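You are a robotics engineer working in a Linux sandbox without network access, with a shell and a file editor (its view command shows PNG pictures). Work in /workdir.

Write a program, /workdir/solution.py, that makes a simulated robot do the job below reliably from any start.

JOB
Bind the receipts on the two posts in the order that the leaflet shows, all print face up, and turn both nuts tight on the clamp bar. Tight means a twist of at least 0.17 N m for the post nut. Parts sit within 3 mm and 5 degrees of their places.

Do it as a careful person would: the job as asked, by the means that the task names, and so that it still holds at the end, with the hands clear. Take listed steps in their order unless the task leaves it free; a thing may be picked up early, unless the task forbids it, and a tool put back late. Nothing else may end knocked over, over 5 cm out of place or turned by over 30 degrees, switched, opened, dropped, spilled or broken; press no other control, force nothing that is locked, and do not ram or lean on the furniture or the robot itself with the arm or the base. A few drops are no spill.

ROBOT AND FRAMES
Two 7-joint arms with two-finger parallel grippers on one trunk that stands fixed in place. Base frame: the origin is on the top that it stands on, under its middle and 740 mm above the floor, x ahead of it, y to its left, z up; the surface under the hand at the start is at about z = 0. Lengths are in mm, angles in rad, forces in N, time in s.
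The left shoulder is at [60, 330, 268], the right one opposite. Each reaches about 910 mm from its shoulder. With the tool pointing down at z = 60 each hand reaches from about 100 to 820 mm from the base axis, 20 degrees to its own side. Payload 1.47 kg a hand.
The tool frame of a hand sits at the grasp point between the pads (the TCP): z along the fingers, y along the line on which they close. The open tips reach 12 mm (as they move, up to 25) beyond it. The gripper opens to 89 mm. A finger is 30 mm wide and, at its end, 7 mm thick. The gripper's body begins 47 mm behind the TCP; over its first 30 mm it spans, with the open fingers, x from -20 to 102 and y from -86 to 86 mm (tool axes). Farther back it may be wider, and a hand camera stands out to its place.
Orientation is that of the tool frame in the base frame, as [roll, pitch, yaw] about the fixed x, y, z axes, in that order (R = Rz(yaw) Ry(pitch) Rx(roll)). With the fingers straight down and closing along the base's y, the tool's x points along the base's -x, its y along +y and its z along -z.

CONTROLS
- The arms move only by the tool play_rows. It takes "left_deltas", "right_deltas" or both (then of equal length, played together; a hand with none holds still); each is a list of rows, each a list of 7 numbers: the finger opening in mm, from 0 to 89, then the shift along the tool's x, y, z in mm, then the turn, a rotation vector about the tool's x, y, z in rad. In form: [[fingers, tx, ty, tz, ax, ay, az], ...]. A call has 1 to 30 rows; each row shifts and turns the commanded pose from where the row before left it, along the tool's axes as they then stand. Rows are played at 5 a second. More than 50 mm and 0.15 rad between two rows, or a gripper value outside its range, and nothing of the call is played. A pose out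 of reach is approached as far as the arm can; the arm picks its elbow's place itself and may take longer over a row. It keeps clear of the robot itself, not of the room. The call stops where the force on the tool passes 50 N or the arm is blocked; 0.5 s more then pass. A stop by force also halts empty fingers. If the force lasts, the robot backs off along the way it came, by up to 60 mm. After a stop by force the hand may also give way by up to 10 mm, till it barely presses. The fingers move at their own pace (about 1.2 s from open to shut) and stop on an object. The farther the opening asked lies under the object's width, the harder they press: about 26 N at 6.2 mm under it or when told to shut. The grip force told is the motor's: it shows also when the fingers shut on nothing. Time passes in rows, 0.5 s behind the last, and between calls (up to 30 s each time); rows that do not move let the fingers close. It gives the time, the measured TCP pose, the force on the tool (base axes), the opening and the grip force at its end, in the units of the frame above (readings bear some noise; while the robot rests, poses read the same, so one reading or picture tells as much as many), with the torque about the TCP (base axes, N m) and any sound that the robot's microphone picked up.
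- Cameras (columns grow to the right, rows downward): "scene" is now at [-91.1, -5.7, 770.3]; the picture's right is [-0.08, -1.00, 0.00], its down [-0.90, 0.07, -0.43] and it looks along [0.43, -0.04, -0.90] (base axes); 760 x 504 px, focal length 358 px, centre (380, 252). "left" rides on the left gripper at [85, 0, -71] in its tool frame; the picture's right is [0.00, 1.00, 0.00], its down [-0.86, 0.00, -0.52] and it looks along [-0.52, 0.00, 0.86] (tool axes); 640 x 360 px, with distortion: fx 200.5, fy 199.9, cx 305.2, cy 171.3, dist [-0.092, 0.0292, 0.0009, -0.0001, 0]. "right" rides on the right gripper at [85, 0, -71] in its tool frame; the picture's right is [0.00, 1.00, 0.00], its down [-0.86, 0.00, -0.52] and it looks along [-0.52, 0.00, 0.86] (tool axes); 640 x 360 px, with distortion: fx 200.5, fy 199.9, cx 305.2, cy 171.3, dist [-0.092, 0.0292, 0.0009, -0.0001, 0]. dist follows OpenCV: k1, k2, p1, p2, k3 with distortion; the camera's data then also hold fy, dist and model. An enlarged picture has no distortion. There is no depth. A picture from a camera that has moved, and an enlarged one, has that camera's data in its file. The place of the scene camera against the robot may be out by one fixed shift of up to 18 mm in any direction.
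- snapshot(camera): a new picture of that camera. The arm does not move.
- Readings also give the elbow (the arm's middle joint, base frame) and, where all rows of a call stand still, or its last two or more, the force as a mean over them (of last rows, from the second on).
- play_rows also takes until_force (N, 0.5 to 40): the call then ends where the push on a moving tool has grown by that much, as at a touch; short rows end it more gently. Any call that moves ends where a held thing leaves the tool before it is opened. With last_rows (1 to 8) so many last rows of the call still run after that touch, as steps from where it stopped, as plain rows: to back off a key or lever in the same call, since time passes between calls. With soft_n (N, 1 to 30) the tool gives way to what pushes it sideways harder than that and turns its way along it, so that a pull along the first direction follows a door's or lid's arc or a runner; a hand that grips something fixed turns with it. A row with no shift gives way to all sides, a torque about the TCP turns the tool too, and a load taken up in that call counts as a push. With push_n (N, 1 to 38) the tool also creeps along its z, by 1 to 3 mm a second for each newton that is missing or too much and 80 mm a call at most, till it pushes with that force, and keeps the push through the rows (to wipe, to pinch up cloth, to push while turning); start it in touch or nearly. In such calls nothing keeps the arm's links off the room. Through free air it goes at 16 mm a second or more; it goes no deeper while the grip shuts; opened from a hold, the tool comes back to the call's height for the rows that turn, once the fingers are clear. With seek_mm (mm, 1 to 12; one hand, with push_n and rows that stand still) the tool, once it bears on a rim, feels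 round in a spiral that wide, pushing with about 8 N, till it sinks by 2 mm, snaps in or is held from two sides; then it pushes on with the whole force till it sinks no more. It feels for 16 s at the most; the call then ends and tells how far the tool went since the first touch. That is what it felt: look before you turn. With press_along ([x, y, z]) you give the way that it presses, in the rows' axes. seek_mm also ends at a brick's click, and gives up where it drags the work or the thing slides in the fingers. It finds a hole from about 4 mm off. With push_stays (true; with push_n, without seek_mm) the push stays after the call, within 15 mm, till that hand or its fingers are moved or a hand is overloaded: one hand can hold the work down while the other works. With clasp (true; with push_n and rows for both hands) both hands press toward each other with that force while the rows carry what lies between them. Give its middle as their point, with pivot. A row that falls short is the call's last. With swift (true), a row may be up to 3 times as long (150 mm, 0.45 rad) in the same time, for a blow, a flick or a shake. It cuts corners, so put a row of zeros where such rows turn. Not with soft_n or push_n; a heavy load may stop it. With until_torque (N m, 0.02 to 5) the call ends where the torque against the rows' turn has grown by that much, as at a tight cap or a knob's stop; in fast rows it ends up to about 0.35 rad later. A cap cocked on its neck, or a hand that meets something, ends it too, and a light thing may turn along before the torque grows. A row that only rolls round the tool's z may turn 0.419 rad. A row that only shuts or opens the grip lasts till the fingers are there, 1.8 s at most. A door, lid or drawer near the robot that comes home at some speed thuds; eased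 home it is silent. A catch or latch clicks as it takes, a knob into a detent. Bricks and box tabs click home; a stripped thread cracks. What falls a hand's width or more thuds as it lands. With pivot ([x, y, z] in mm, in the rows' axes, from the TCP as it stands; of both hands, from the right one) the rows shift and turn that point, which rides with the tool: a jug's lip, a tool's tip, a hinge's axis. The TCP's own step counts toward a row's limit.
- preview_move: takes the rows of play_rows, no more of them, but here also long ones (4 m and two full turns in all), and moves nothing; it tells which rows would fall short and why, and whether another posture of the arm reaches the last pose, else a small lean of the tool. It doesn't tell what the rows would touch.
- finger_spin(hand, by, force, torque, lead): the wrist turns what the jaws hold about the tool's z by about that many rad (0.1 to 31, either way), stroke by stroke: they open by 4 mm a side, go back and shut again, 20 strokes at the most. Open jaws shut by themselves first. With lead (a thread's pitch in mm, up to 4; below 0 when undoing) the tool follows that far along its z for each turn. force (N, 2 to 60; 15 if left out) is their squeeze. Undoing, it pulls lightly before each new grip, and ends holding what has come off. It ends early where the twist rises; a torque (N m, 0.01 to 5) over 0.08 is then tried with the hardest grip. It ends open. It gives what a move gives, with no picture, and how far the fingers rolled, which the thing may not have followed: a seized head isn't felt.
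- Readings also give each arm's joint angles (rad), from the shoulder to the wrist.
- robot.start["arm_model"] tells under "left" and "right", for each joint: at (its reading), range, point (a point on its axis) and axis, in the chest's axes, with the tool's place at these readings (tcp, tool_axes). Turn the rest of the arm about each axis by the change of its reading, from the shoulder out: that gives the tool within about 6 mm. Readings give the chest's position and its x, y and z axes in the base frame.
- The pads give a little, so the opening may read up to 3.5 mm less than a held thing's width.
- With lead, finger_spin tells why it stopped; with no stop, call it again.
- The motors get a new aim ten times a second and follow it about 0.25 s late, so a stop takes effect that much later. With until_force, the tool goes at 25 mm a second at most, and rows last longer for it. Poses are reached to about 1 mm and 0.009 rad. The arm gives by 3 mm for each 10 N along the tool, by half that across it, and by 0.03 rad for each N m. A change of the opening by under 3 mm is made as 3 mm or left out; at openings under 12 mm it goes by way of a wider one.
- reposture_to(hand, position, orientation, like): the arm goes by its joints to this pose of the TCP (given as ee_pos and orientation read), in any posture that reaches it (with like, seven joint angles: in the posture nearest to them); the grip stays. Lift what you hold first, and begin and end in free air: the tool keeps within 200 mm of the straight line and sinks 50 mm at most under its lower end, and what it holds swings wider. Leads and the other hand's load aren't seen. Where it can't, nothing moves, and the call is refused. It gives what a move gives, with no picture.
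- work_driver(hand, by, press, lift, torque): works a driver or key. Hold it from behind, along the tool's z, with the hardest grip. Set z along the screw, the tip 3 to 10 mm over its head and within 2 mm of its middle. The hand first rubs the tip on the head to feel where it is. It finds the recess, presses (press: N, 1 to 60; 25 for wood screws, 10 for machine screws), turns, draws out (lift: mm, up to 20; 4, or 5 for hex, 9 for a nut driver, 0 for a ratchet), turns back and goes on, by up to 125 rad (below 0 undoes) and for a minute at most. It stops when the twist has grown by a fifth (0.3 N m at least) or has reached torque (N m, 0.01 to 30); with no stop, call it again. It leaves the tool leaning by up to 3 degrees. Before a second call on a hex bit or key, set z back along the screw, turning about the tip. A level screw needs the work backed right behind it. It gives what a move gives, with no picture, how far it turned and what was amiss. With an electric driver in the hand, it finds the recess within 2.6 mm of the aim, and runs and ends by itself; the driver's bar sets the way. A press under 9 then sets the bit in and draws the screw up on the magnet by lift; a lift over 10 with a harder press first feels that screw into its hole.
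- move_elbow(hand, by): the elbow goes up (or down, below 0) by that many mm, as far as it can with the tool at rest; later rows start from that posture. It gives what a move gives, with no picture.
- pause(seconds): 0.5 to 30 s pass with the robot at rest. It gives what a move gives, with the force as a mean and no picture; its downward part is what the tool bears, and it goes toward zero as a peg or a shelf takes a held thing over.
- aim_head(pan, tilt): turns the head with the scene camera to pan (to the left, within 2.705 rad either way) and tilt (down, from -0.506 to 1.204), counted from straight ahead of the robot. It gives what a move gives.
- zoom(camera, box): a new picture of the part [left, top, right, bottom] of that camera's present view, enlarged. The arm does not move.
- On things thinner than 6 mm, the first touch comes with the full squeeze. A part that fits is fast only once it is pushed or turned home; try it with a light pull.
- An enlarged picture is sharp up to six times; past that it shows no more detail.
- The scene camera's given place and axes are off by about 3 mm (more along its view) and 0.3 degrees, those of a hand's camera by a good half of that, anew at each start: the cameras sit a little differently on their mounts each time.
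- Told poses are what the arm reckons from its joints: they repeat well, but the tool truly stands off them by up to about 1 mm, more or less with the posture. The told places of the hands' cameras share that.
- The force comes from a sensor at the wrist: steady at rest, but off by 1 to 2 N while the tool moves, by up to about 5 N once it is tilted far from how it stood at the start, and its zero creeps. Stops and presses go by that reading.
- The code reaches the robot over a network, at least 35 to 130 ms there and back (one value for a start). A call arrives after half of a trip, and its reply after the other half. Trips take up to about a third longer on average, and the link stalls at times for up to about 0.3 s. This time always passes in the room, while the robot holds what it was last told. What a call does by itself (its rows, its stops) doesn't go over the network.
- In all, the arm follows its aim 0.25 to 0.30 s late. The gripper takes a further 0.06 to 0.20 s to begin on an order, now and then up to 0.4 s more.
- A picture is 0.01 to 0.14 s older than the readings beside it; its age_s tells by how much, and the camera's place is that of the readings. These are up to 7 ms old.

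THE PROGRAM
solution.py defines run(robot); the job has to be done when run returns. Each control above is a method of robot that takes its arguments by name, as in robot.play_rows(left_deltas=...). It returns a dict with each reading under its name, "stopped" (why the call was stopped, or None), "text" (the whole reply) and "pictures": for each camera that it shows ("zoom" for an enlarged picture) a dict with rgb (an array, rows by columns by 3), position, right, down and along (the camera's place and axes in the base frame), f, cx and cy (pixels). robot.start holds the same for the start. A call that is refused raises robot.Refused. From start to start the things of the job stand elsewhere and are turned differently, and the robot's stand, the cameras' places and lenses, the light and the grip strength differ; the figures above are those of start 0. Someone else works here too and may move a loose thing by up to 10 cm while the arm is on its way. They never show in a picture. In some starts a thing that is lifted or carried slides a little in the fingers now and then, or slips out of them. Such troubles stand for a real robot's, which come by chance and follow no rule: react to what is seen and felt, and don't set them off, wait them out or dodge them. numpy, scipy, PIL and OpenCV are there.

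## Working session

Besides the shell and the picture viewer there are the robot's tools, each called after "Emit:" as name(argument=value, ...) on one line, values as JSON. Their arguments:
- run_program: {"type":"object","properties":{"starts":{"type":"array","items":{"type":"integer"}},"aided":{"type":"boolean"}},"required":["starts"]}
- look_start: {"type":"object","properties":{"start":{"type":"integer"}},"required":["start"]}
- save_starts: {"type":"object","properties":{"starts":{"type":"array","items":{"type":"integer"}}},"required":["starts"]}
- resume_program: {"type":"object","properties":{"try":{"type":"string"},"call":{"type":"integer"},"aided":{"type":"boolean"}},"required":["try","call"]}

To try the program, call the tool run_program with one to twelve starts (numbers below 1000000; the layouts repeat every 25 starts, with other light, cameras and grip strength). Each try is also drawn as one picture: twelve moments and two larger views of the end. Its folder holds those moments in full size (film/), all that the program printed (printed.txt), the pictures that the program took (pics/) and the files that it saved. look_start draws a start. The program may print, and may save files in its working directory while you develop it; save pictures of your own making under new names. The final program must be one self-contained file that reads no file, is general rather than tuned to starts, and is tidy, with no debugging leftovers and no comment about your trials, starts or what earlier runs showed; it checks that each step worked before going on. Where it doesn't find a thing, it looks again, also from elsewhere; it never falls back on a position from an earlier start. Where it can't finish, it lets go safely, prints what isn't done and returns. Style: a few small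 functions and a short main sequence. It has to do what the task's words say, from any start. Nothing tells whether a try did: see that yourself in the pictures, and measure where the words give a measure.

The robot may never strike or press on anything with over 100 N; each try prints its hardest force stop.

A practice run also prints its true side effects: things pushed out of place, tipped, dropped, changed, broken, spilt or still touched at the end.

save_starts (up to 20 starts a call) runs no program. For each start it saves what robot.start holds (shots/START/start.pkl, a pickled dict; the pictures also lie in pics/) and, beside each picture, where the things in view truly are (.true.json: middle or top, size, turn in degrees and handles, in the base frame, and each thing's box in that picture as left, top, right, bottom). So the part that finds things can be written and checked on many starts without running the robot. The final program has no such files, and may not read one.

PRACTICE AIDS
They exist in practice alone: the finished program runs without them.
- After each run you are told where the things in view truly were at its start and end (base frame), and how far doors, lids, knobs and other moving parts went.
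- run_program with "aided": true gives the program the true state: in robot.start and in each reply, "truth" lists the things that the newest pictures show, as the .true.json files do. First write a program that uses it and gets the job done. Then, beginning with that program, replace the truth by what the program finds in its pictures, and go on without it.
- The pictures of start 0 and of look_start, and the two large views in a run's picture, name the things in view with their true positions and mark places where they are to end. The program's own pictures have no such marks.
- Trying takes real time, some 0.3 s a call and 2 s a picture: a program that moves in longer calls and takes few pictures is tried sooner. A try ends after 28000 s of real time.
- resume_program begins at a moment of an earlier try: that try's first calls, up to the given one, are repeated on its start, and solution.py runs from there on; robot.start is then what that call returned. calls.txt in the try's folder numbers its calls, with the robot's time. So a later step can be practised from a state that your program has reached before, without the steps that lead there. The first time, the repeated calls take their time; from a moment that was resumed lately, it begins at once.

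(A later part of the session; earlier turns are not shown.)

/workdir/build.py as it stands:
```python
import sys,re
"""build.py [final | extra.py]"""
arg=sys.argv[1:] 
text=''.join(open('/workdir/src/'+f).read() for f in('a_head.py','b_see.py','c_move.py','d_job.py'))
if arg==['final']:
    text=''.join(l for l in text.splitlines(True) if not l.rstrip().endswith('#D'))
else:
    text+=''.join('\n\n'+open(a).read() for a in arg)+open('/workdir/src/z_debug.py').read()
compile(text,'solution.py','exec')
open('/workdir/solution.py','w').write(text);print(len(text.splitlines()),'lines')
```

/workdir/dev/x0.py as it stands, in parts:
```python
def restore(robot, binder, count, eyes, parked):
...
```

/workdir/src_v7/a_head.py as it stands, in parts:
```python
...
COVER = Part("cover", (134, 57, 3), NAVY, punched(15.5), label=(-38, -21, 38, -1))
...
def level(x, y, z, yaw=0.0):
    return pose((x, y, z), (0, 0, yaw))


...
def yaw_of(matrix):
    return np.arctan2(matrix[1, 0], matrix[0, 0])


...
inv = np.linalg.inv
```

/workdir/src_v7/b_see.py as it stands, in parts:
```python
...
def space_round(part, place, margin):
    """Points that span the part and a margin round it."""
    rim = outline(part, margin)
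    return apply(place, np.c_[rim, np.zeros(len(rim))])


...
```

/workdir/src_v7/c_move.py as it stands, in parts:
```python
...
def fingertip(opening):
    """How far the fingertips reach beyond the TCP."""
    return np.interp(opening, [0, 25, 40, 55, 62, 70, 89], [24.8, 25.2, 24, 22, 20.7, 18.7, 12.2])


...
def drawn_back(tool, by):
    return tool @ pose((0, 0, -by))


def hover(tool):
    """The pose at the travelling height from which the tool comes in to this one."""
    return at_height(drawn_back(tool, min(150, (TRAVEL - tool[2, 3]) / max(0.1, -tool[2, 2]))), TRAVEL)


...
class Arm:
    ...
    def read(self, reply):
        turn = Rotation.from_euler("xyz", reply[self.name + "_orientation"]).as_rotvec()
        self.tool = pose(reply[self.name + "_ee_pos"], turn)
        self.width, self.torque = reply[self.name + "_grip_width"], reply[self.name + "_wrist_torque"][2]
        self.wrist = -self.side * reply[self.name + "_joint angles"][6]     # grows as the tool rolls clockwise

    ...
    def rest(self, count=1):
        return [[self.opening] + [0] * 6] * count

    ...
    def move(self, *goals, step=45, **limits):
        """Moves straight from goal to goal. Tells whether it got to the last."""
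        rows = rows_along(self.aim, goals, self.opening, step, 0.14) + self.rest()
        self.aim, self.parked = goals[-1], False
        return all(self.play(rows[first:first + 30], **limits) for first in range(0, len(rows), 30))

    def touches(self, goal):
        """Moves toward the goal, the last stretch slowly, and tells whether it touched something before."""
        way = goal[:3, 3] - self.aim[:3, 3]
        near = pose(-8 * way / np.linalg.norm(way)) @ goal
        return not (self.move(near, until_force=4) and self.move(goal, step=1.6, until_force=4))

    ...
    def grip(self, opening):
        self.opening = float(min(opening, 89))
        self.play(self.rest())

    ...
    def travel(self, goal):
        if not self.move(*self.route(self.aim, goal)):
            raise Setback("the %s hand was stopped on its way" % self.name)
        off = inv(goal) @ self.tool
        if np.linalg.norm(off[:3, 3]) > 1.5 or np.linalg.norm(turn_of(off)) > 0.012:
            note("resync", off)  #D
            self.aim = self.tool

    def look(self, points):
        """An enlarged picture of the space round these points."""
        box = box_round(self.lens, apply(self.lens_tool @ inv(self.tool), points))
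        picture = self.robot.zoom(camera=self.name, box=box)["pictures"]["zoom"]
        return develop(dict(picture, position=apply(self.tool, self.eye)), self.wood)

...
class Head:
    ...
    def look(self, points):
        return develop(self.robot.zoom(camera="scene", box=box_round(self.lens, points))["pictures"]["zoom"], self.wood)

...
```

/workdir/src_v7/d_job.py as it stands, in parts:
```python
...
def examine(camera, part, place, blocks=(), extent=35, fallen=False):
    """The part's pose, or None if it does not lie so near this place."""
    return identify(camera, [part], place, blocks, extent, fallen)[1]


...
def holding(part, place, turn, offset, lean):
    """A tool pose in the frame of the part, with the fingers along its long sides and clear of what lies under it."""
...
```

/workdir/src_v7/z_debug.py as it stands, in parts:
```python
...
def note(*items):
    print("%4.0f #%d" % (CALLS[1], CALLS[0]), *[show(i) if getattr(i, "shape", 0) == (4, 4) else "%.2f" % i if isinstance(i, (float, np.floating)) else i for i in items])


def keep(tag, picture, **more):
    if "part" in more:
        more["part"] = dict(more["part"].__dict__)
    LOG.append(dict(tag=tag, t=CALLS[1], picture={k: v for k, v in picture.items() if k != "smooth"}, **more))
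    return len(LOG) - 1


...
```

```bash
cd /workdir; grep -v "examine" runs/053_start259/notes.txt | cut -c1-200
```

```text
 488 #9   ! right [168.9 -19.1 22.3 y68.1 t14.1] w 68.00 F [-1.9, -4.4, 9.6] stopped in row 5 (right hand): the force on the tool changed by as much as was asked; the  []
 488 #10   ! right [169.0 -19.0 23.9 y67.7 t14.2] w 66.80 F [0.4, -0.1, -0.1] stopped in row 2 (right hand): the held thing left the tool; the commanded pose is now the []
 492 #12   ! right [167.3 -15.5 27.9 y68.6 t13.8] w 56.80 F [-1.8, 4.6, 1.0] stopped in row 1 (right hand): the force on the tool passed its limit at 114 N (the readin []
 492 #12 TRIAL yaw 68 lean 0.25 gap -0.5 short -0.05 [167.3 -15.5 27.9 y68.6 t13.8] w 56.80
 493 #13   ! right [167.6 -17.9 28.6 y69.1 t13.0] w 56.80 F [-1.3, 4.2, 4.3] stopped in row 1 (right hand): the force on the tool passed its limit at 118 N (the readin []
 493 #13   lifted w 56.80
 494 #14   ! right [166.2 -22.3 28.3 y69.4 t12.3] w 56.80 F [-0.9, 3.9, 3.1] stopped in row 1 (right hand): the force on the tool passed its limit at 95 N (the reading []
 495 #15   ! right [165.8 -27.0 25.4 y69.4 t11.5] w 56.80 F [-0.1, 1.0, 0.3] stopped in row 1 (right hand): the force on the tool passed its limit at 76 N (the reading []
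 500 #18 resync [-2.3 0.5 0.2 y0.2 t0.1]
 507 #22   ! right [166.7 -27.5 22.9 y69.9 t14.3] w 67.20 F [0.5, -1.2, 2.3] stopped in row 5 (right hand): the force on the tool changed by as much as was asked; the  []
 510 #24 TRIAL yaw 70 lean 0.25 gap -0.5 short 0.07 [165.6 -29.4 25.1 y70.4 t14.2] w 56.80
 511 #25   lifted w 56.80
 517 #29   ! right [165.3 -28.7 25.3 y68.1 t14.2] w 56.80 F [-0.4, 0.4, 0.3] stopped in row 6 (right hand): the force on the tool changed by as much as was asked; the  []
 529 #36   ! right [165.6 -29.5 22.6 y68.1 t14.2] w 67.20 F [0.6, -1.2, 2.3] stopped in row 5 (right hand): the force on the tool changed by as much as was asked; the  []
 532 #38 TRIAL yaw 68 lean 0.25 gap -0.5 short 0.21 [165.6 -29.2 25.2 y68.1 t14.6] w 56.80
 534 #39   lifted w 56.80
 540 #43   ! right [165.7 -29.9 25.2 y68.0 t14.5] w 56.80 F [1.4, -3.2, 4.4] stopped in row 6 (right hand): the force on the tool changed by as much as was asked; the  []
 552 #50   ! right [166.5 -29.1 22.9 y68.1 t14.5] w 66.80 F [0.5, 0.0, 0.4] stopped in row 5 (right hand): the force on the tool changed by as much as was asked; the  []
 555 #52 TRIAL yaw 68 lean 0.25 gap -0.5 short 0.21 [165.7 -30.1 25.0 y68.2 t14.1] w 56.80
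 556 #53   lifted w 56.80
 562 #57   ! right [166.0 -30.2 25.4 y68.1 t14.1] w 56.80 F [0.1, 0.0, -0.1] stopped in row 7 (right hand): the force on the tool changed by as much as was asked; the  []
 574 #64   ! right [166.8 -30.7 22.9 y68.6 t14.5] w 66.80 F [0.0, -0.4, 0.4] stopped in row 5 (right hand): the force on the tool changed by as much as was asked; the  []
 577 #66 TRIAL yaw 69 lean 0.25 gap 0.3 short 0.45 [165.8 -29.9 25.6 y68.7 t14.1] w 56.80
 578 #67   lifted w 56.80
 584 #71   ! right [166.0 -29.7 25.6 y68.2 t14.0] w 56.80 F [0.4, 0.1, 1.0] stopped in row 7 (right hand): the force on the tool changed by as much as was asked; the  []
 596 #78   ! right [165.9 -28.9 22.8 y68.2 t14.4] w 66.80 F [0.4, -1.4, 3.0] stopped in row 5 (right hand): the force on the tool changed by as much as was asked; the  []
 599 #80 TRIAL yaw 68 lean 0.25 gap 0.3 short 0.08 [166.0 -30.6 25.1 y67.9 t14.4] w 56.80
 601 #81   lifted w 56.80
 607 #85   ! right [166.7 -31.6 25.1 y67.9 t14.3] w 56.80 F [0.0, 0.0, -0.5] stopped in row 7 (right hand): the force on the tool changed by as much as was asked; the  []
 619 #92   ! right [167.7 -30.0 22.9 y67.9 t14.3] w 67.20 F [-0.1, -0.9, 1.8] stopped in row 6 (right hand): the force on the tool changed by as much as was asked; the  []
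 622 #94 TRIAL yaw 68 lean 0.25 gap 0.3 short 0.21 [167.4 -31.2 25.2 y67.9 t14.3] w 56.80
 624 #95   lifted w 56.80
 630 #99   ! right [166.9 -32.1 26.0 y67.5 t13.7] w 56.80 F [0.8, -2.0, -2.4] stopped in row 7 (right hand): the force on the tool changed by as much as was asked; the  []
 636 #102 resync [-2.4 0.4 0.9 y-0.2 t0.5]
 643 #106   ! right [169.5 -34.9 22.9 y67.8 t14.2] w 66.80 F [0.9, -0.9, 2.0] stopped in row 6 (right hand): the force on the tool changed by as much as was asked; the  []
 646 #108 TRIAL yaw 68 lean 0.25 gap 0.3 short -0.05 [168.7 -37.2 25.2 y67.7 t14.6] w 56.80
 648 #109   lifted w 56.80
 654 #113   ! right [168.9 -37.2 25.0 y68.2 t14.6] w 56.80 F [0.4, 0.2, 0.1] stopped in row 6 (right hand): the force on the tool changed by as much as was asked; the  []
 666 #120   ! right [170.5 -36.2 22.7 y68.2 t14.3] w 66.80 F [0.4, 0.1, -0.3] stopped in row 5 (right hand): the force on the tool changed by as much as was asked; the  []
 668 #122 TRIAL yaw 68 lean 0.25 gap 0.8 short 0.14 [169.7 -37.4 26.0 y67.7 t14.4] w 56.80
 670 #123   lifted w 56.80
 676 #127   ! right [169.9 -36.4 26.2 y67.7 t14.4] w 56.80 F [0.3, -0.3, 0.1] stopped in row 6 (right hand): the force on the tool changed by as much as was asked; the  []
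 688 #134   ! right [170.9 -35.9 23.0 y67.6 t14.2] w 66.80 F [0.0, 0.0, 0.4] stopped in row 5 (right hand): the force on the tool changed by as much as was asked; the  []
 690 #136 TRIAL yaw 68 lean 0.25 gap 0.8 short 0.47 [170.3 -37.1 25.9 y67.7 t14.2] w 56.80
 692 #137   lifted w 56.80
 698 #141   ! right [170.5 -36.9 25.9 y68.2 t14.2] w 56.80 F [-0.1, -0.1, 0.8] stopped in row 7 (right hand): the force on the tool changed by as much as was asked; the  []
 710 #148   ! right [171.1 -35.3 23.0 y68.2 t14.2] w 66.80 F [0.0, -0.4, -0.1] stopped in row 5 (right hand): the force on the tool changed by as much as was asked; the  []
 712 #150 TRIAL yaw 68 lean 0.25 gap 0.8 short 0.53 [171.7 -35.6 26.1 y68.7 t14.6] w 56.80
 714 #151   lifted w 56.80
 720 #155   ! right [171.7 -35.8 26.1 y68.2 t14.6] w 56.80 F [0.3, -0.7, 0.9] stopped in row 7 (right hand): the force on the tool changed by as much as was asked; the  []
 732 #162   ! right [172.7 -36.0 23.1 y67.6 t14.3] w 66.80 F [-0.2, -0.7, 1.0] stopped in row 6 (right hand): the force on the tool changed by as much as was asked; the  []
 736 #164 TRIAL yaw 67 lean 0.25 gap 0.8 short 0.48 [171.6 -36.8 26.0 y67.1 t14.4] w 56.80
 737 #165   lifted w 56.80
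 743 #169   ! right [171.8 -36.3 25.9 y67.8 t14.3] w 56.80 F [0.2, -0.1, 0.3] stopped in row 7 (right hand): the force on the tool changed by as much as was asked; the  []
 755 #176   ! right [172.5 -35.5 23.1 y68.3 t14.4] w 66.80 F [0.3, -0.6, 0.3] stopped in row 5 (right hand): the force on the tool changed by as much as was asked; the  []
 758 #178 TRIAL yaw 68 lean 0.25 gap 1.3 short 0.58 [173.1 -36.4 26.1 y68.3 t14.4] w 56.80
 759 #179   lifted w 56.80
 766 #183   ! right [172.5 -35.7 26.1 y67.8 t14.3] w 56.80 F [0.2, -0.8, 1.5] stopped in row 6 (right hand): the force on the tool changed by as much as was asked; the  []
 777 #190   ! right [173.1 -34.7 23.0 y68.1 t14.4] w 66.80 F [0.3, -0.3, 0.3] stopped in row 5 (right hand): the force on the tool changed by as much as was asked; the  []
 780 #192 TRIAL yaw 68 lean 0.25 gap 1.3 short 0.36 [172.8 -36.3 26.3 y68.1 t14.4] w 56.80
 782 #193   lifted w 56.80
 788 #197   ! right [173.2 -36.5 26.3 y68.1 t14.3] w 56.80 F [0.6, -0.5, -0.3] stopped in row 6 (right hand): the force on the tool changed by as much as was asked; the  []
 799 #204   ! right [174.2 -34.6 22.9 y68.0 t14.3] w 66.40 F [0.3, -0.3, 0.9] stopped in row 6 (right hand): the force on the tool changed by as much as was asked; the  []
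 802 #206 TRIAL yaw 68 lean 0.25 gap 1.3 short 0.23 [173.1 -35.5 26.1 y68.1 t14.3] w 56.80
 804 #207   lifted w 56.80
 810 #211   ! right [174.1 -35.9 26.0 y68.1 t14.4] w 56.80 F [0.4, -1.2, 2.6] stopped in row 7 (right hand): the force on the tool changed by as much as was asked; the  []
 822 #218   ! right [174.7 -35.5 22.9 y68.0 t14.4] w 66.80 F [0.5, 0.1, 0.6] stopped in row 6 (right hand): the force on the tool changed by as much as was asked; the  []
 825 #220 TRIAL yaw 68 lean 0.25 gap 1.8 short 0.34 [173.8 -36.5 26.9 y67.6 t14.4] w 56.40
 827 #221   lifted w 56.40
 833 #225   ! right [173.8 -36.3 26.4 y67.6 t14.4] w 56.80 F [0.1, -0.2, 0.0] stopped in row 7 (right hand): the force on the tool changed by as much as was asked; the  []
 844 #232   ! right [174.6 -34.5 22.9 y68.0 t14.3] w 66.40 F [0.7, 0.1, 0.5] stopped in row 6 (right hand): the force on the tool changed by as much as was asked; the  []
 847 #234 TRIAL yaw 68 lean 0.25 gap 1.8 short 0.27 [173.9 -35.0 29.0 y68.0 t14.5] w 49.60
end: robot time 851, calls 236, cpu 10
```

```bash
cd /workdir && grep -H "passed its limit" runs/0[3-5]*/notes.txt | cut -c1-190; ls runs/053_start259/film runs/053_start259/pics | head -40
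```

```text
runs/037_start118/notes.txt: 669 #499   ! right [195.1 -112.2 25.0 y-179.7 t1.4] w 50.30 F [0.2, 0.3, -0.1] stopped in row 1 (right hand): the force on the tool passed its limit at 50 N (the
runs/044_start0/notes.txt: 471 #331   ! right [407.1 -80.5 31.6 y29.9 t14.1] w 0.00 F [-0.6, 0.1, 0.9] stopped in row 3 (right hand): the force on the tool passed its limit at 50 N (the read
runs/045_start0/notes.txt: 478 #350   ! right [557.1 -198.2 152.3 y-144.9 t47.7] w 88.80 F [-1.7, -0.7, 0.7] stopped in row 21 (right hand): the force on the tool passed its limit at 50 N (t
runs/048_start124/notes.txt:1055 #897   ! left [295.5 15.6 27.0 y-30.2 t14.1] w 0.00 F [-1.4, 0.6, 2.4] stopped in row 15 (left hand): the force on the tool passed its limit at 91 N (the rea
runs/048_start137/notes.txt:  99 #71   ! right [354.9 -462.2 25.3 y-22.1 t14.2] w 57.00 F [1.7, -0.8, -0.8] stopped in row 3 (right hand): the force on the tool passed its limit at 79 N (the
runs/048_start137/notes.txt: 533 #419   ! right [354.3 -462.9 26.6 y-22.7 t13.9] w 57.40 F [-0.8, -1.5, 2.4] stopped in row 1 (right hand): the force on the tool passed its limit at 76 N (th
runs/051_start223/notes.txt: 469 #428   ! left [365.2 283.0 24.3 y-22.1 t12.9] w 57.10 F [-17.0, 1.7, 43.9] stopped in row 1 (left hand): the force on the tool passed its limit at 53 N (the 
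runs/052_start259/notes.txt: 488 #420   ! right [169.0 -16.4 26.7 y68.0 t12.8] w 56.80 F [1.5, 0.6, 1.3] stopped in row 1 (right hand): the force on the tool passed its limit at 132 N (the r
runs/052_start259/notes.txt: 489 #421   ! right [167.8 -14.7 27.9 y68.7 t13.2] w 56.80 F [-1.9, 4.1, 2.5] stopped in row 1 (right hand): the force on the tool passed its limit at 101 N (the 
runs/052_start259/notes.txt: 490 #422   ! right [168.1 -16.8 28.4 y69.1 t12.7] w 56.80 F [-1.4, 4.8, 3.3] stopped in row 1 (right hand): the force on the tool passed its limit at 107 N (the 
runs/053_start259/notes.txt: 492 #12   ! right [167.3 -15.5 27.9 y68.6 t13.8] w 56.80 F [-1.8, 4.6, 1.0] stopped in row 1 (right hand): the force on the tool passed its limit at 114 N (the r
runs/053_start259/notes.txt: 493 #13   ! right [167.6 -17.9 28.6 y69.1 t13.0] w 56.80 F [-1.3, 4.2, 4.3] stopped in row 1 (right hand): the force on the tool passed its limit at 118 N (the r
runs/053_start259/notes.txt: 494 #14   ! right [166.2 -22.3 28.3 y69.4 t12.3] w 56.80 F [-0.9, 3.9, 3.1] stopped in row 1 (right hand): the force on the tool passed its limit at 95 N (the re
runs/053_start259/notes.txt: 495 #15   ! right [165.8 -27.0 25.4 y69.4 t11.5] w 56.80 F [-0.1, 1.0, 0.3] stopped in row 1 (right hand): the force on the tool passed its limit at 76 N (the re
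runs/053_start259/film:
00_0s.png
01_41s.png
02_70s.png
03_106s.png
04_155s.png
05_220s.png
06_273s.png
07_377s.png
08_505s.png
09_661s.png
10_734s.png
11_851s.png

runs/053_start259/pics:
458_zoom.json
458_zoom.png
459_left.json
459_left.png
460_right.json
460_right.png
462_scene.json
462_scene.png
464_zoom.json
464_zoom.png
477_zoom.json
477_zoom.png
492_zoom.json
492_zoom.png
507_zoom.json
507_zoom.png
522_zoom.json
522_zoom.png
536_zoom.json
536_zoom.png
551_zoom.json
551_zoom.png
566_zoom.json
566_zoom.png
580_zoom.json
```

View /workdir/runs/053_start259/film.png

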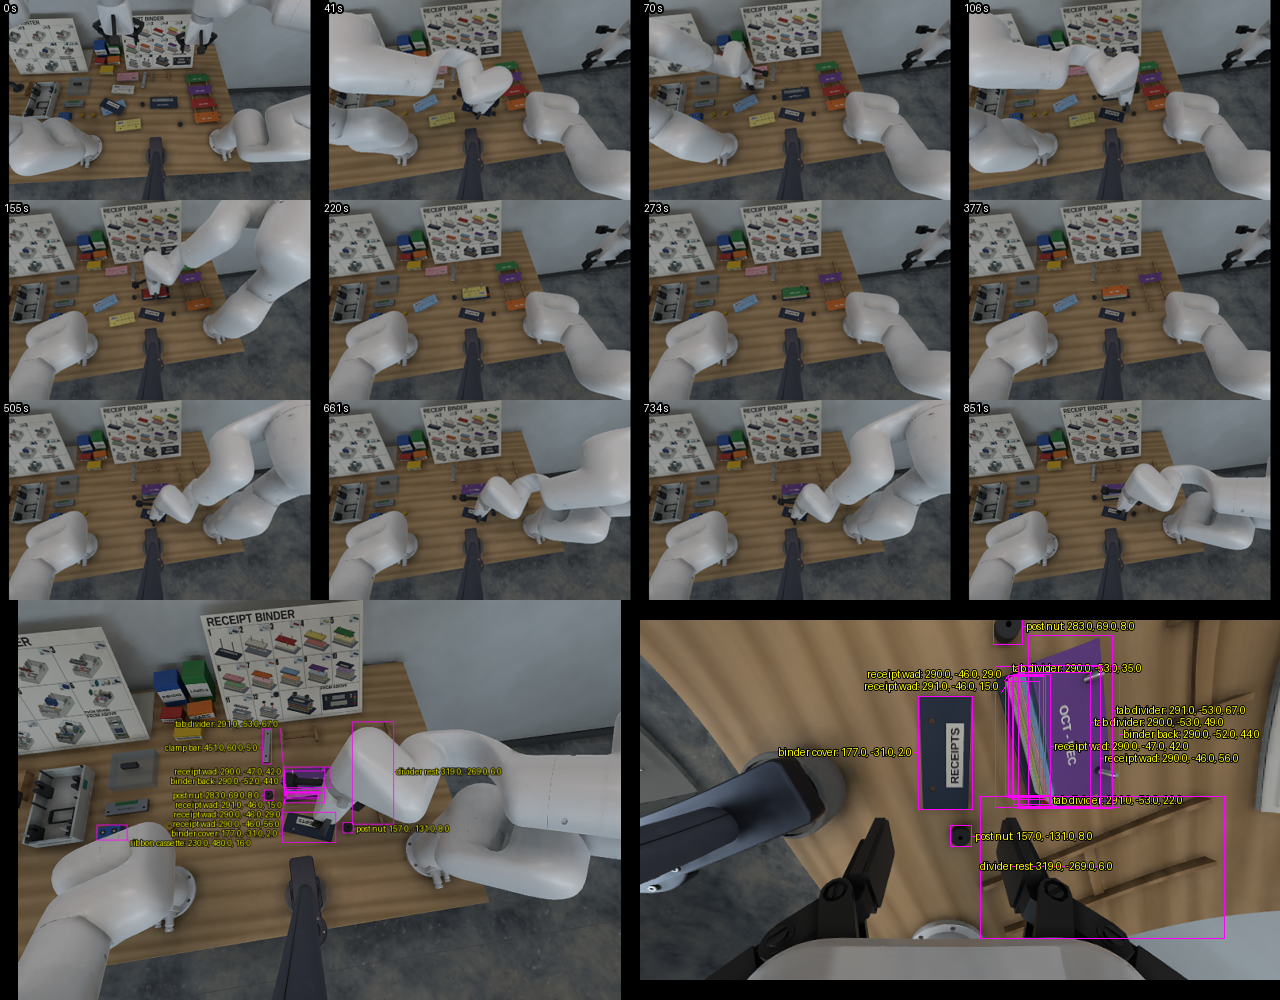

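```bash
cd /workdir && cat > dev/x1.py <<'EOF'


def full(arm, reply):
    arm.read(reply)
    note(arm.tool, "w", arm.width, "G", reply[arm.name + "_grasp_force"], "F", reply[arm.name + "_ft_force"], "T", reply[arm.name + "_wrist_torque"], "|", reply["stopped"])


def run(robot):
    job = restore(robot, level(292, -46, 9, np.radians(-91)), 8, [[86.63, -0.21, -71.26], [85.16, -2.64, -71.73]], [False, True])
    arm = job.arms[0]
    place = level(170.7, -13.4, 3, np.radians(68))
    part, lean, gap = COVER, 0.25, -0.5
    arm.opening = 89
    arm.travel(hover(place @ holding(part, place, 0, 0, lean)))
    seen = examine(arm, part, place)
    place = level(*seen[:2, 3], 3, yaw_of(seen))
    tool = place @ holding(part, place, 0, 0, lean)
    arm.opening = part.size[1] + 10
    growth = fingertip(part.size[1]) - fingertip(arm.opening)
    arm.move(drawn_back(tool, 60))
    touched = arm.touches(drawn_back(tool, -growth - 3))
    short = growth - (inv(tool) @ arm.tool)[2, 3]
    ready = drawn_back(tool, short + gap)
    if not arm.move(ready):
        arm.move(ready)
    keep("before", arm.look(space_round(part, place, 15)), part=part, place=place)
    arm.opening = 50.0
    full(arm, robot.play_rows(right_deltas=arm.rest()))
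    for i in range(3):
        keep("after", arm.look(space_round(part, place, 15)), part=part, place=place)
        full(arm, robot.pause(seconds=0.5))
        full(arm, robot.play_rows(right_deltas=arm.rest(3)))
    for i in range(8):
        full(arm, robot.play_rows(right_deltas=[[50, 0, 0, -1, 0, 0, 0]] + arm.rest(2)))
    keep("after", arm.look(space_round(part, place, 15)), part=part, place=place)
EOF
python build.py dev/x0.py dev/x1.py
```

```text
1640 lines
```

Emit:
resume_program(try="052_start259", call=415)

```text
start 259: the program ran to its end; ended at 510 s after 30 calls; force stops 1, the hardest at 121 N; side effects: rb cover is still touched; picture: runs/054_start259/film.png
truly, at the start (base frame, mm): binder back middle [290.0, -52.0, 44.0], turned -91.0 degrees; receipt wad middle [387.0, 183.0, 6.0], turned 84.0 degrees; tab divider middle [276.0, -278.0, 13.0], turned -87.0 degrees; receipt wad middle [167.0, 142.0, 6.0], turned 95.0 degrees; tab divider middle [446.0, -270.0, 13.0], turned -87.0 degrees; receipt wad middle [477.0, 160.0, 6.0], turned -89.0 degrees; tab divider middle [191.0, -282.0, 13.0], turned -87.0 degrees; receipt wad middle [272.0, 228.0, 6.0], turned 112.0 degrees; tab divider middle [361.0, -274.0, 13.0], turned -87.0 degrees; binder cover middle [277.0, 236.0, 14.0], turned 61.0 degrees; clamp bar middle [451.0, 60.0, 5.0], turned -8.0 degrees; post nut middle [283.0, 69.0, 8.0], turned -39.0 degrees; post nut middle [157.0, -131.0, 8.0], turned -55.0 degrees; divider rest middle [319.0, -269.0, 6.0], turned -87.0 degrees; cover rest middle [475.0, -40.0, 6.0], turned -90.0 degrees; leaflet middle [629.0, -40.0, 133.0], turned -90.0 degrees
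truly, at the end (base frame, mm): binder back middle [290.0, -52.0, 44.0], turned -91.0 degrees; receipt wad middle [291.0, -46.0, 15.0], turned -91.0 degrees; tab divider middle [291.0, -53.0, 22.0], turned -91.0 degrees; receipt wad middle [290.0, -46.0, 29.0], turned -91.0 degrees; tab divider middle [290.0, -53.0, 35.0], turned -92.0 degrees; receipt wad middle [290.0, -47.0, 42.0], turned -91.0 degrees; tab divider middle [290.0, -53.0, 49.0], turned -92.0 degrees; receipt wad middle [290.0, -46.0, 56.0], turned -92.0 degrees; tab divider middle [291.0, -53.0, 67.0], turned -92.0 degrees; binder cover middle [171.0, -18.0, 9.0], turned 68.0 degrees; clamp bar middle [451.0, 60.0, 5.0], turned -8.0 degrees; post nut middle [283.0, 69.0, 8.0], turned -39.0 degrees; post nut middle [157.0, -131.0, 8.0], turned -55.0 degrees; ribbon cassette middle [230.0, 480.0, 16.0], turned -90.0 degrees; divider rest middle [319.0, -269.0, 6.0], turned -87.0 degrees; cover rest middle [475.0, -40.0, 6.0], turned -90.0 degrees
end: robot time 510, calls 30, cpu 1
```

```bash
cd /workdir; cut -c1-420 runs/054_start259/notes.txt
```

```text
 481 #6 examine cover flat 0.96 [170.9 -13.7 3.3 y68.0 t0.0] [] 0
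 488 #9   ! right [169.1 -17.6 22.6 y67.8 t14.3] w 67.60 F [-0.5, -2.9, 6.6] stopped in row 5 (right hand): the force on the tool changed by as much as was asked; the  []
 491 #12 [168.8 -18.0 25.2 y68.7 t13.5] w 57.30 G 24.80 F [-2.5, -14.4, 26.5] T [-0.61, -0.03, -0.01] | stopped in row 1 (right hand): the force on the tool passed its limit at 121 N (the readings are from after the stop); the commanded pose is now the measured one
 493 #14 [170.3 -21.0 25.3 y69.1 t12.5] w 57.30 G 22.40 F [0.3, 0.0, -0.1] T [0.01, 0.03, 0.03] | None
 495 #15 [170.2 -20.8 25.1 y69.1 t12.5] w 57.30 G 22.50 F [0.1, -0.1, -0.3] T [0.03, 0.02, 0.03] | None
 496 #17 [170.2 -20.8 25.1 y69.1 t12.5] w 57.30 G 22.50 F [0.3, 0.2, -0.1] T [0.0, -0.01, 0.03] | None
 497 #18 [170.2 -20.8 25.1 y69.1 t12.5] w 57.30 G 22.30 F [-0.1, 0.1, -0.2] T [-0.01, -0.01, 0.02] | None
 498 #20 [170.2 -20.8 25.1 y69.1 t12.5] w 57.30 G 22.40 F [0.0, -0.1, -0.2] T [0.01, 0.0, 0.02] | None
 500 #21 [170.2 -20.8 25.1 y69.1 t12.5] w 57.30 G 22.20 F [0.1, 0.0, -0.2] T [-0.01, 0.02, 0.03] | None
 501 #22 [170.0 -20.8 25.8 y69.0 t12.5] w 57.30 G 22.50 F [0.3, -0.1, -0.2] T [0.02, 0.03, 0.03] | None
 502 #23 [169.7 -20.9 26.7 y69.1 t12.5] w 57.30 G 22.20 F [0.1, -0.1, -0.6] T [0.03, 0.01, 0.04] | None
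 503 #24 [169.8 -21.0 27.7 y69.1 t12.5] w 57.30 G 22.60 F [0.1, -0.1, -0.5] T [0.02, 0.01, 0.03] | None
 505 #25 [169.5 -22.0 28.2 y69.1 t12.5] w 57.30 G 22.50 F [0.1, 0.1, -0.5] T [-0.01, 0.0, 0.02] | None
 506 #26 [169.6 -22.0 29.3 y69.1 t12.5] w 57.30 G 22.40 F [0.1, 0.1, -0.6] T [0.0, 0.0, 0.03] | None
 507 #27 [169.5 -21.7 30.3 y69.1 t12.5] w 57.30 G 22.50 F [0.1, -0.2, -0.4] T [0.04, 0.01, 0.03] | None
 508 #28 [169.5 -22.1 31.4 y69.1 t12.5] w 57.30 G 22.20 F [0.2, -0.1, -0.5] T [0.03, 0.02, 0.02] | None
 510 #29 [169.3 -22.2 32.5 y69.1 t12.5] w 57.30 G 21.90 F [0.1, -0.1, -0.5] T [0.02, 0.01, 0.02] | None
end: robot time 510, calls 30, cpu 1
```

```bash
cd /workdir && python - <<'EOF'
s=open('dev/x1.py').read()
i=s.index("    ready = drawn_back(tool, short + gap)")
s=s[:i]+'''    for gap, shut in [(0.8, 50)] * 4 + [(0.3, 50)] * 4 + [(-0.5, 59)] * 3 + [(-0.5, 50)] * 4 + [(-1.0, 59)] * 3 + [(0.8, 50)] * 3 + [(-0.5, 50)] * 3:
        arm.opening = 67.0
        ready = drawn_back(tool, short + gap)
        if not arm.move(drawn_back(ready, 3), ready):
            arm.move(ready)
        arm.opening = float(shut)
        note("gap", gap, "shut", shut, arm.tool)
        reply = robot.play_rows(right_deltas=arm.rest())
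        full(arm, reply)
        if reply["stopped"]:
            arm.aim = arm.tool
        arm.grip(67)
'''
open('dev/x1.py','w').write(s)
EOF
python build.py dev/x0.py dev/x1.py
```

```text
1639 lines
```

Emit:
resume_program(try="052_start259", call=415)

```text
start 259: the program ran to its end; ended at 599 s after 81 calls; force stops 7, the hardest at 141 N; side effects: none; picture: runs/055_start259/film.png
truly, at the start (base frame, mm): binder back middle [290.0, -52.0, 44.0], turned -91.0 degrees; receipt wad middle [387.0, 183.0, 6.0], turned 84.0 degrees; tab divider middle [276.0, -278.0, 13.0], turned -87.0 degrees; receipt wad middle [167.0, 142.0, 6.0], turned 95.0 degrees; tab divider middle [446.0, -270.0, 13.0], turned -87.0 degrees; receipt wad middle [477.0, 160.0, 6.0], turned -89.0 degrees; tab divider middle [191.0, -282.0, 13.0], turned -87.0 degrees; receipt wad middle [272.0, 228.0, 6.0], turned 112.0 degrees; tab divider middle [361.0, -274.0, 13.0], turned -87.0 degrees; binder cover middle [277.0, 236.0, 14.0], turned 61.0 degrees; clamp bar middle [451.0, 60.0, 5.0], turned -8.0 degrees; post nut middle [283.0, 69.0, 8.0], turned -39.0 degrees; post nut middle [157.0, -131.0, 8.0], turned -55.0 degrees; divider rest middle [319.0, -269.0, 6.0], turned -87.0 degrees; cover rest middle [475.0, -40.0, 6.0], turned -90.0 degrees; leaflet middle [629.0, -40.0, 133.0], turned -90.0 degrees
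truly, at the end (base frame, mm): binder back middle [290.0, -52.0, 44.0], turned -91.0 degrees; receipt wad middle [291.0, -46.0, 15.0], turned -91.0 degrees; tab divider middle [291.0, -53.0, 22.0], turned -91.0 degrees; receipt wad middle [290.0, -46.0, 29.0], turned -91.0 degrees; tab divider middle [290.0, -53.0, 35.0], turned -92.0 degrees; receipt wad middle [290.0, -47.0, 42.0], turned -91.0 degrees; tab divider middle [290.0, -53.0, 49.0], turned -92.0 degrees; receipt wad middle [290.0, -46.0, 56.0], turned -92.0 degrees; tab divider middle [291.0, -53.0, 67.0], turned -92.0 degrees; binder cover middle [174.0, -2.0, 2.0], turned 70.0 degrees; clamp bar middle [451.0, 60.0, 5.0], turned -8.0 degrees; post nut middle [283.0, 69.0, 8.0], turned -39.0 degrees; post nut middle [157.0, -131.0, 8.0], turned -55.0 degrees; ribbon cassette middle [230.0, 480.0, 16.0], turned -90.0 degrees; divider rest middle [319.0, -269.0, 6.0], turned -87.0 degrees; cover rest middle [475.0, -40.0, 6.0], turned -90.0 degrees
end: robot time 598, calls 81, cpu 1
```

```bash
cd /workdir; cut -c1-220 runs/055_start259/notes.txt
```

```text
 481 #6 examine cover flat 1.00 [170.7 -13.2 3.5 y68.0 t0.0] [] 0
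 488 #9   ! right [169.3 -17.7 22.9 y68.3 t14.5] w 66.80 F [0.0, -0.4, 0.5] stopped in row 5 (right hand): the force on the tool changed by as much as was asked; the  []
 489 #10 gap 0.80 shut 50 [168.5 -18.8 25.4 y67.9 t14.0]
 491 #11 [168.4 -18.9 25.4 y67.9 t13.9] w 56.80 G 24.00 F [-0.3, -0.4, 1.9] T [-0.02, 0.09, 0.03] | None
 493 #13 gap 0.80 shut 50 [168.2 -18.8 25.2 y67.9 t13.9]
 495 #14 [168.1 -18.7 25.2 y67.9 t13.9] w 56.80 G 21.60 F [0.0, 0.0, 0.2] T [0.0, 0.04, 0.02] | None
 498 #16 gap 0.80 shut 50 [168.9 -19.2 26.1 y67.9 t13.9]
 500 #17 [168.6 -18.7 26.0 y67.9 t13.8] w 56.80 G 21.80 F [-0.6, 0.3, 2.9] T [0.01, 0.06, -0.02] | None
 502 #19 gap 0.80 shut 50 [168.5 -19.2 25.7 y67.9 t14.1]
 504 #20 [168.5 -18.8 25.8 y67.9 t14.1] w 56.80 G 23.60 F [0.1, 0.0, -0.2] T [0.0, 0.01, 0.03] | None
 506 #22 gap 0.30 shut 50 [168.5 -18.8 25.4 y67.9 t14.1]
 508 #23 [168.4 -18.9 25.4 y67.9 t14.1] w 56.80 G 21.20 F [0.3, 0.2, 0.0] T [-0.02, 0.03, 0.03] | None
 510 #25 gap 0.30 shut 50 [168.7 -19.1 25.6 y67.9 t14.1]
 512 #26 [168.6 -19.1 25.7 y68.0 t14.1] w 56.80 G 21.10 F [-0.6, -0.8, 2.9] T [-0.02, 0.04, 0.02] | None
 515 #28 gap 0.30 shut 50 [168.5 -18.9 25.4 y68.0 t14.0]
 517 #29 [168.5 -18.6 25.4 y67.9 t14.0] w 56.80 G 21.70 F [0.0, 0.2, 0.0] T [-0.02, -0.01, 0.02] | None
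 519 #31 gap 0.30 shut 50 [168.4 -19.3 25.1 y68.0 t14.0]
 521 #32 [168.2 -19.0 25.1 y68.0 t14.0] w 56.80 G 24.50 F [-0.1, -0.2, 1.0] T [0.0, 0.02, 0.03] | None
 524 #34 gap -0.50 shut 59 [168.7 -18.9 24.8 y68.0 t13.9]
 525 #35 [168.6 -18.9 24.7 y68.0 t13.9] w 58.80 G 0.00 F [0.1, -0.1, -0.2] T [0.02, 0.01, 0.03] | None
 527 #37 gap -0.50 shut 59 [168.3 -18.3 24.9 y68.0 t13.9]
 529 #38 [168.3 -18.3 24.8 y68.0 t13.9] w 58.80 G 0.10 F [0.0, 0.0, 0.0] T [0.0, -0.01, 0.02] | None
 531 #40 gap -0.50 shut 59 [168.2 -19.0 24.0 y68.0 t13.9]
 532 #41 [168.3 -19.0 24.3 y68.0 t13.9] w 59.20 G 0.30 F [0.5, -0.1, 1.2] T [-0.01, -0.03, 0.03] | None
 534 #43 gap -0.50 shut 50 [168.3 -18.9 24.1 y67.5 t13.9]
 536 #44 [168.4 -17.5 25.0 y67.6 t13.8] w 57.30 G 24.40 F [-1.4, -1.8, 7.1] T [-0.15, 0.04, 0.03] | None
 539 #46 gap -0.50 shut 50 [168.5 -19.0 24.6 y67.5 t13.8]
 542 #47 [168.2 -17.6 24.8 y67.6 t13.7] w 57.30 G 23.90 F [-1.2, -2.5, 7.7] T [-0.11, 0.05, 0.04] | None
 545 #49 gap -0.50 shut 50 [168.7 -18.4 24.6 y67.5 t13.8]
 547 #50 [166.9 -17.8 25.9 y67.9 t13.3] w 57.30 G 23.80 F [-0.1, 0.6, 0.3] T [-0.1, -0.02, 0.0] | stopped in row 1 (right hand): the force on the tool passed its limit at 90 N (the readings are from after the stop); the 
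 550 #51   ! right [167.9 -24.0 24.3 y67.8 t11.9] w 66.40 F [0.2, -0.1, 0.1] stopped in row 1 (right hand): the force on the tool passed its limit at 91 N (the reading []
 551 #52 gap -0.50 shut 50 [168.7 -17.7 24.9 y68.2 t14.5]
 553 #53 [168.3 -15.0 25.4 y68.6 t12.7] w 57.30 G 22.70 F [4.3, 1.1, 0.1] T [-0.2, 0.44, 0.06] | stopped in row 1 (right hand): the force on the tool passed its limit at 141 N (the readings are from after the stop); the 
 557 #55 gap -1.00 shut 59 [168.0 -21.2 23.2 y68.4 t15.5]
 558 #56 [165.9 -16.4 24.3 y68.8 t14.2] w 58.80 G 12.90 F [-3.2, -14.4, 28.3] T [-0.63, 0.2, 0.09] | stopped in row 1 (right hand): the force on the tool passed its limit at 55 N (the readings are from after the stop); t
 562 #58 gap -1.00 shut 59 [169.1 -19.5 23.9 y67.9 t14.7]
 564 #59 [169.0 -18.1 24.5 y68.2 t14.4] w 59.60 G 2.40 F [-1.8, -3.4, 10.0] T [-0.14, 0.17, 0.08] | stopped in row 1 (right hand): the held thing left the tool; the commanded pose is now the measured one
 567 #61 gap -1.00 shut 59 [168.8 -19.3 23.3 y67.7 t14.7]
 568 #62 [169.3 -19.1 24.4 y67.7 t14.7] w 59.60 G 1.00 F [1.2, -2.1, 4.5] T [-0.12, 0.0, 0.02] | None
 571 #64 gap 0.80 shut 50 [168.8 -19.9 25.2 y67.8 t14.7]
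 573 #65 [168.8 -19.5 25.2 y67.8 t14.7] w 57.30 G 24.40 F [-0.1, -0.6, 2.1] T [-0.06, -0.05, 0.0] | None
 575 #67 gap 0.80 shut 50 [168.5 -19.8 25.4 y67.8 t14.7]
 577 #68 [168.3 -19.7 25.5 y67.8 t14.6] w 57.30 G 24.10 F [-0.2, 0.1, 0.8] T [-0.03, 0.07, 0.03] | None
 580 #70 gap 0.80 shut 50 [168.4 -19.5 25.1 y67.8 t14.6]
 582 #71 [168.6 -19.5 25.4 y67.9 t14.7] w 57.30 G 24.50 F [-0.4, -1.2, 3.8] T [-0.03, 0.05, 0.02] | None
 584 #73 gap -0.50 shut 50 [168.7 -19.7 24.1 y67.9 t14.7]
 586 #74 [167.4 -14.9 26.0 y68.6 t13.5] w 57.30 G 24.50 F [-1.4, 4.8, 2.9] T [-0.57, -0.08, -0.03] | stopped in row 1 (right hand): the force on the tool passed its limit at 117 N (the readings are from after the stop); 
 590 #76 gap -0.50 shut 50 [169.9 -21.5 23.8 y67.8 t14.7]
 592 #77 [169.1 -18.2 25.0 y67.9 t13.5] w 57.30 G 27.10 F [-0.9, -6.9, 12.0] T [-0.26, 0.38, -0.11] | stopped in row 1 (right hand): the force on the tool passed its limit at 90 N (the readings are from after the stop); 
 594 #78   ! right [168.8 -23.0 22.9 y69.0 t12.7] w 67.20 F [-0.1, 0.2, -0.5] stopped in row 1 (right hand): the force on the tool passed its limit at 136 N (the readin []
 595 #79 gap -0.50 shut 50 [168.1 -17.2 25.7 y68.1 t14.8]
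 597 #80 [168.1 -17.3 25.8 y68.1 t14.8] w 57.30 G 24.30 F [0.1, 0.1, 0.2] T [0.0, 0.01, 0.04] | None
end: robot time 598, calls 81, cpu 1
```

```bash
cd /workdir && grep -c " drag " runs/04[6-9]*/notes.txt runs/05[12]*/notes.txt | grep -v ":0"; cat > dev/x2.py <<'EOF'


def run(robot):
    job = restore(robot, level(292, -46, 9, np.radians(-91)), 8, [[86.63, -0.21, -71.26], [85.16, -2.64, -71.73]], [False, True])
    arm = job.arms[0]
    part = COVER
    for lean, yaws in ((0.25, (0, 22, 45, 56, 68, 79, 90, 112, 135, 158)), (0.12, (68,)), (0.45, (68,)), (0, (68,))):
        for yaw in yaws:
            place = level(185, 160, 3, np.radians(yaw))
            tool = place @ holding(part, place, 0, 0, lean)
            arm.opening = 67.0
            growth = fingertip(57) - fingertip(67)
            if arm.aim[2, 3] > 100:
                arm.travel(hover(tool))
            arm.move(drawn_back(tool, 14))
            arm.touches(drawn_back(tool, -growth - 3))
            short = growth - (inv(tool) @ arm.tool)[2, 3]
            out = []
            for i in range(3):
                ready = drawn_back(tool, short - 1.0)
                if not arm.move(drawn_back(ready, 3), ready):
                    arm.move(ready)
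                for opening in (55.0, 67.0):
                    arm.opening = opening
                    reply = robot.play_rows(right_deltas=arm.rest())
                    arm.read(reply)
                    out.append("%.0f" % np.linalg.norm(reply["right_ft_force"]) + ("!" + reply["stopped"].split(" at ")[1][:3] if reply["stopped"] and " at " in reply["stopped"] else ""))
                    if reply["stopped"]:
                        arm.aim = arm.tool
            note("RESULT lean", lean, "yaw", yaw, out)
            arm.move(drawn_back(tool, 20))
EOF
python build.py dev/x0.py dev/x2.py
```

```text
runs/048_start102/notes.txt:4
runs/048_start107/notes.txt:1
runs/048_start124/notes.txt:13
runs/048_start125/notes.txt:3
runs/048_start128/notes.txt:1
runs/048_start143/notes.txt:11
runs/051_start219/notes.txt:1
1636 lines
```

Emit:
resume_program(try="052_start259", call=415)

```text
start 259: the program crashed; ended at 482 s after 5 calls; force stops 0; side effects: none; picture: runs/056_start259/film.png
truly, at the start (base frame, mm): binder back middle [290.0, -52.0, 44.0], turned -91.0 degrees; receipt wad middle [387.0, 183.0, 6.0], turned 84.0 degrees; tab divider middle [276.0, -278.0, 13.0], turned -87.0 degrees; receipt wad middle [167.0, 142.0, 6.0], turned 95.0 degrees; tab divider middle [446.0, -270.0, 13.0], turned -87.0 degrees; receipt wad middle [477.0, 160.0, 6.0], turned -89.0 degrees; tab divider middle [191.0, -282.0, 13.0], turned -87.0 degrees; receipt wad middle [272.0, 228.0, 6.0], turned 112.0 degrees; tab divider middle [361.0, -274.0, 13.0], turned -87.0 degrees; binder cover middle [277.0, 236.0, 14.0], turned 61.0 degrees; clamp bar middle [451.0, 60.0, 5.0], turned -8.0 degrees; post nut middle [283.0, 69.0, 8.0], turned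 -39.0 degrees; post nut middle [157.0, -131.0, 8.0], turned -55.0 degrees; divider rest middle [319.0, -269.0, 6.0], turned -87.0 degrees; cover rest middle [475.0, -40.0, 6.0], turned -90.0 degrees; leaflet middle [629.0, -40.0, 133.0], turned -90.0 degrees
truly, at the end (base frame, mm): binder back middle [290.0, -52.0, 44.0], turned -91.0 degrees; receipt wad middle [291.0, -46.0, 15.0], turned -91.0 degrees; tab divider middle [291.0, -53.0, 22.0], turned -91.0 degrees; receipt wad middle [290.0, -46.0, 29.0], turned -91.0 degrees; tab divider middle [290.0, -53.0, 35.0], turned -92.0 degrees; receipt wad middle [290.0, -47.0, 42.0], turned -91.0 degrees; tab divider middle [290.0, -53.0, 49.0], turned -92.0 degrees; receipt wad middle [290.0, -46.0, 56.0], turned -92.0 degrees; tab divider middle [291.0, -53.0, 67.0], turned -92.0 degrees; binder cover middle [170.0, -14.0, 2.0], turned 68.0 degrees; clamp bar middle [451.0, 60.0, 5.0], turned -8.0 degrees; post nut middle [283.0, 69.0, 8.0], turned -39.0 degrees; post nut middle [157.0, -131.0, 8.0], turned -55.0 degrees; thumb nut middle [230.0, 335.0, 8.0], turned -90.0 degrees; ribbon cassette middle [230.0, 480.0, 16.0], turned -90.0 degrees; thumb nut middle [230.0, 395.0, 8.0], turned -90.0 degrees
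end: robot time 482, calls 5, cpu 0
Traceback (most recent call last):
  File "solution.py", line 1633, in run
    plain_run(Spy(robot))
    ~~~~~~~~~^^^^^^^^^^^^
  File "solution.py", line 1541, in run
    arm.travel(hover(tool))
    ~~~~~~~~~~^^^^^^^^^^^^^
  File "solution.py", line 643, in travel
    raise Setback("the %s hand was stopped on its way" % self.name)
<run_path>.Setback: the right hand was stopped on its way
```

```bash
cd /workdir; cut -c1-170 runs/056_start259/notes.txt
```

```text
 482 #5   ! right [148.4 153.0 149.2 y2.3 t14.3] w 66.80 F [0.0, -0.2, 0.0]  ['right hand out of reach, approached as far as the arm can: row 12 (row 12: the arm would me
end: robot time 482, calls 5, cpu 0
```

```bash
cd /workdir && sed -i 's/level(185, 160, 3/level(370, 180, 3/' dev/x2.py && python build.py dev/x0.py dev/x2.py
```

```text
1636 lines
```

Emit:
resume_program(try="052_start259", call=415)

```text
start 259: the program ran to its end; ended at 706 s after 174 calls; force stops 0; side effects: none; picture: runs/057_start259/film.png
truly, at the start (base frame, mm): binder back middle [290.0, -52.0, 44.0], turned -91.0 degrees; receipt wad middle [387.0, 183.0, 6.0], turned 84.0 degrees; tab divider middle [276.0, -278.0, 13.0], turned -87.0 degrees; receipt wad middle [167.0, 142.0, 6.0], turned 95.0 degrees; tab divider middle [446.0, -270.0, 13.0], turned -87.0 degrees; receipt wad middle [477.0, 160.0, 6.0], turned -89.0 degrees; tab divider middle [191.0, -282.0, 13.0], turned -87.0 degrees; receipt wad middle [272.0, 228.0, 6.0], turned 112.0 degrees; tab divider middle [361.0, -274.0, 13.0], turned -87.0 degrees; binder cover middle [277.0, 236.0, 14.0], turned 61.0 degrees; clamp bar middle [451.0, 60.0, 5.0], turned -8.0 degrees; post nut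 middle [283.0, 69.0, 8.0], turned -39.0 degrees; post nut middle [157.0, -131.0, 8.0], turned -55.0 degrees; divider rest middle [319.0, -269.0, 6.0], turned -87.0 degrees; cover rest middle [475.0, -40.0, 6.0], turned -90.0 degrees; leaflet middle [629.0, -40.0, 133.0], turned -90.0 degrees
truly, at the end (base frame, mm): binder back middle [290.0, -52.0, 44.0], turned -91.0 degrees; receipt wad middle [291.0, -46.0, 15.0], turned -91.0 degrees; tab divider middle [291.0, -53.0, 22.0], turned -91.0 degrees; receipt wad middle [290.0, -46.0, 29.0], turned -91.0 degrees; tab divider middle [290.0, -53.0, 35.0], turned -92.0 degrees; receipt wad middle [290.0, -47.0, 42.0], turned -91.0 degrees; tab divider middle [290.0, -53.0, 49.0], turned -92.0 degrees; receipt wad middle [290.0, -46.0, 56.0], turned -92.0 degrees; tab divider middle [291.0, -53.0, 67.0], turned -92.0 degrees; binder cover middle [170.0, -14.0, 2.0], turned 68.0 degrees; clamp bar middle [451.0, 60.0, 5.0], turned -8.0 degrees; post nut middle [283.0, 69.0, 8.0], turned -39.0 degrees; post nut middle [157.0, -131.0, 8.0], turned -55.0 degrees; rubber band carton middle [532.0, 290.0, 13.0], turned -93.0 degrees; thumb nut middle [230.0, 335.0, 8.0], turned -90.0 degrees; cover rest middle [475.0, -40.0, 6.0], turned -90.0 degrees
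end: robot time 706, calls 174, cpu 0
```

```bash
cd /workdir; cut -c1-170 runs/057_start259/notes.txt | grep -v "changed by as much"
```

```text
 498 #17 RESULT lean 0.25 yaw 0 ['2', '0', '3', '0', '3', '0']
 515 #30 RESULT lean 0.25 yaw 22 ['3', '0', '3', '0', '2', '0']
 531 #43 RESULT lean 0.25 yaw 45 ['2', '0', '2', '0', '2', '0']
 549 #56 RESULT lean 0.25 yaw 56 ['4', '0', '3', '0', '3', '0']
 566 #69 RESULT lean 0.25 yaw 68 ['3', '0', '3', '0', '2', '0']
 583 #82 RESULT lean 0.25 yaw 79 ['2', '0', '2', '0', '2', '0']
 600 #95 RESULT lean 0.25 yaw 90 ['2', '0', '3', '0', '3', '0']
 616 #108 RESULT lean 0.25 yaw 112 ['3', '0', '3', '0', '3', '0']
 633 #121 RESULT lean 0.25 yaw 135 ['3', '0', '2', '0', '2', '0']
 650 #134 RESULT lean 0.25 yaw 158 ['3', '0', '2', '0', '2', '1']
 670 #147 RESULT lean 0.12 yaw 68 ['2', '0', '2', '0', '3', '0']
 687 #160 RESULT lean 0.45 yaw 68 ['2', '0', '2', '0', '2', '0']
 705 #173 RESULT lean 0 yaw 68 ['3', '0', '3', '0', '2', '0']
end: robot time 706, calls 174, cpu 0
```

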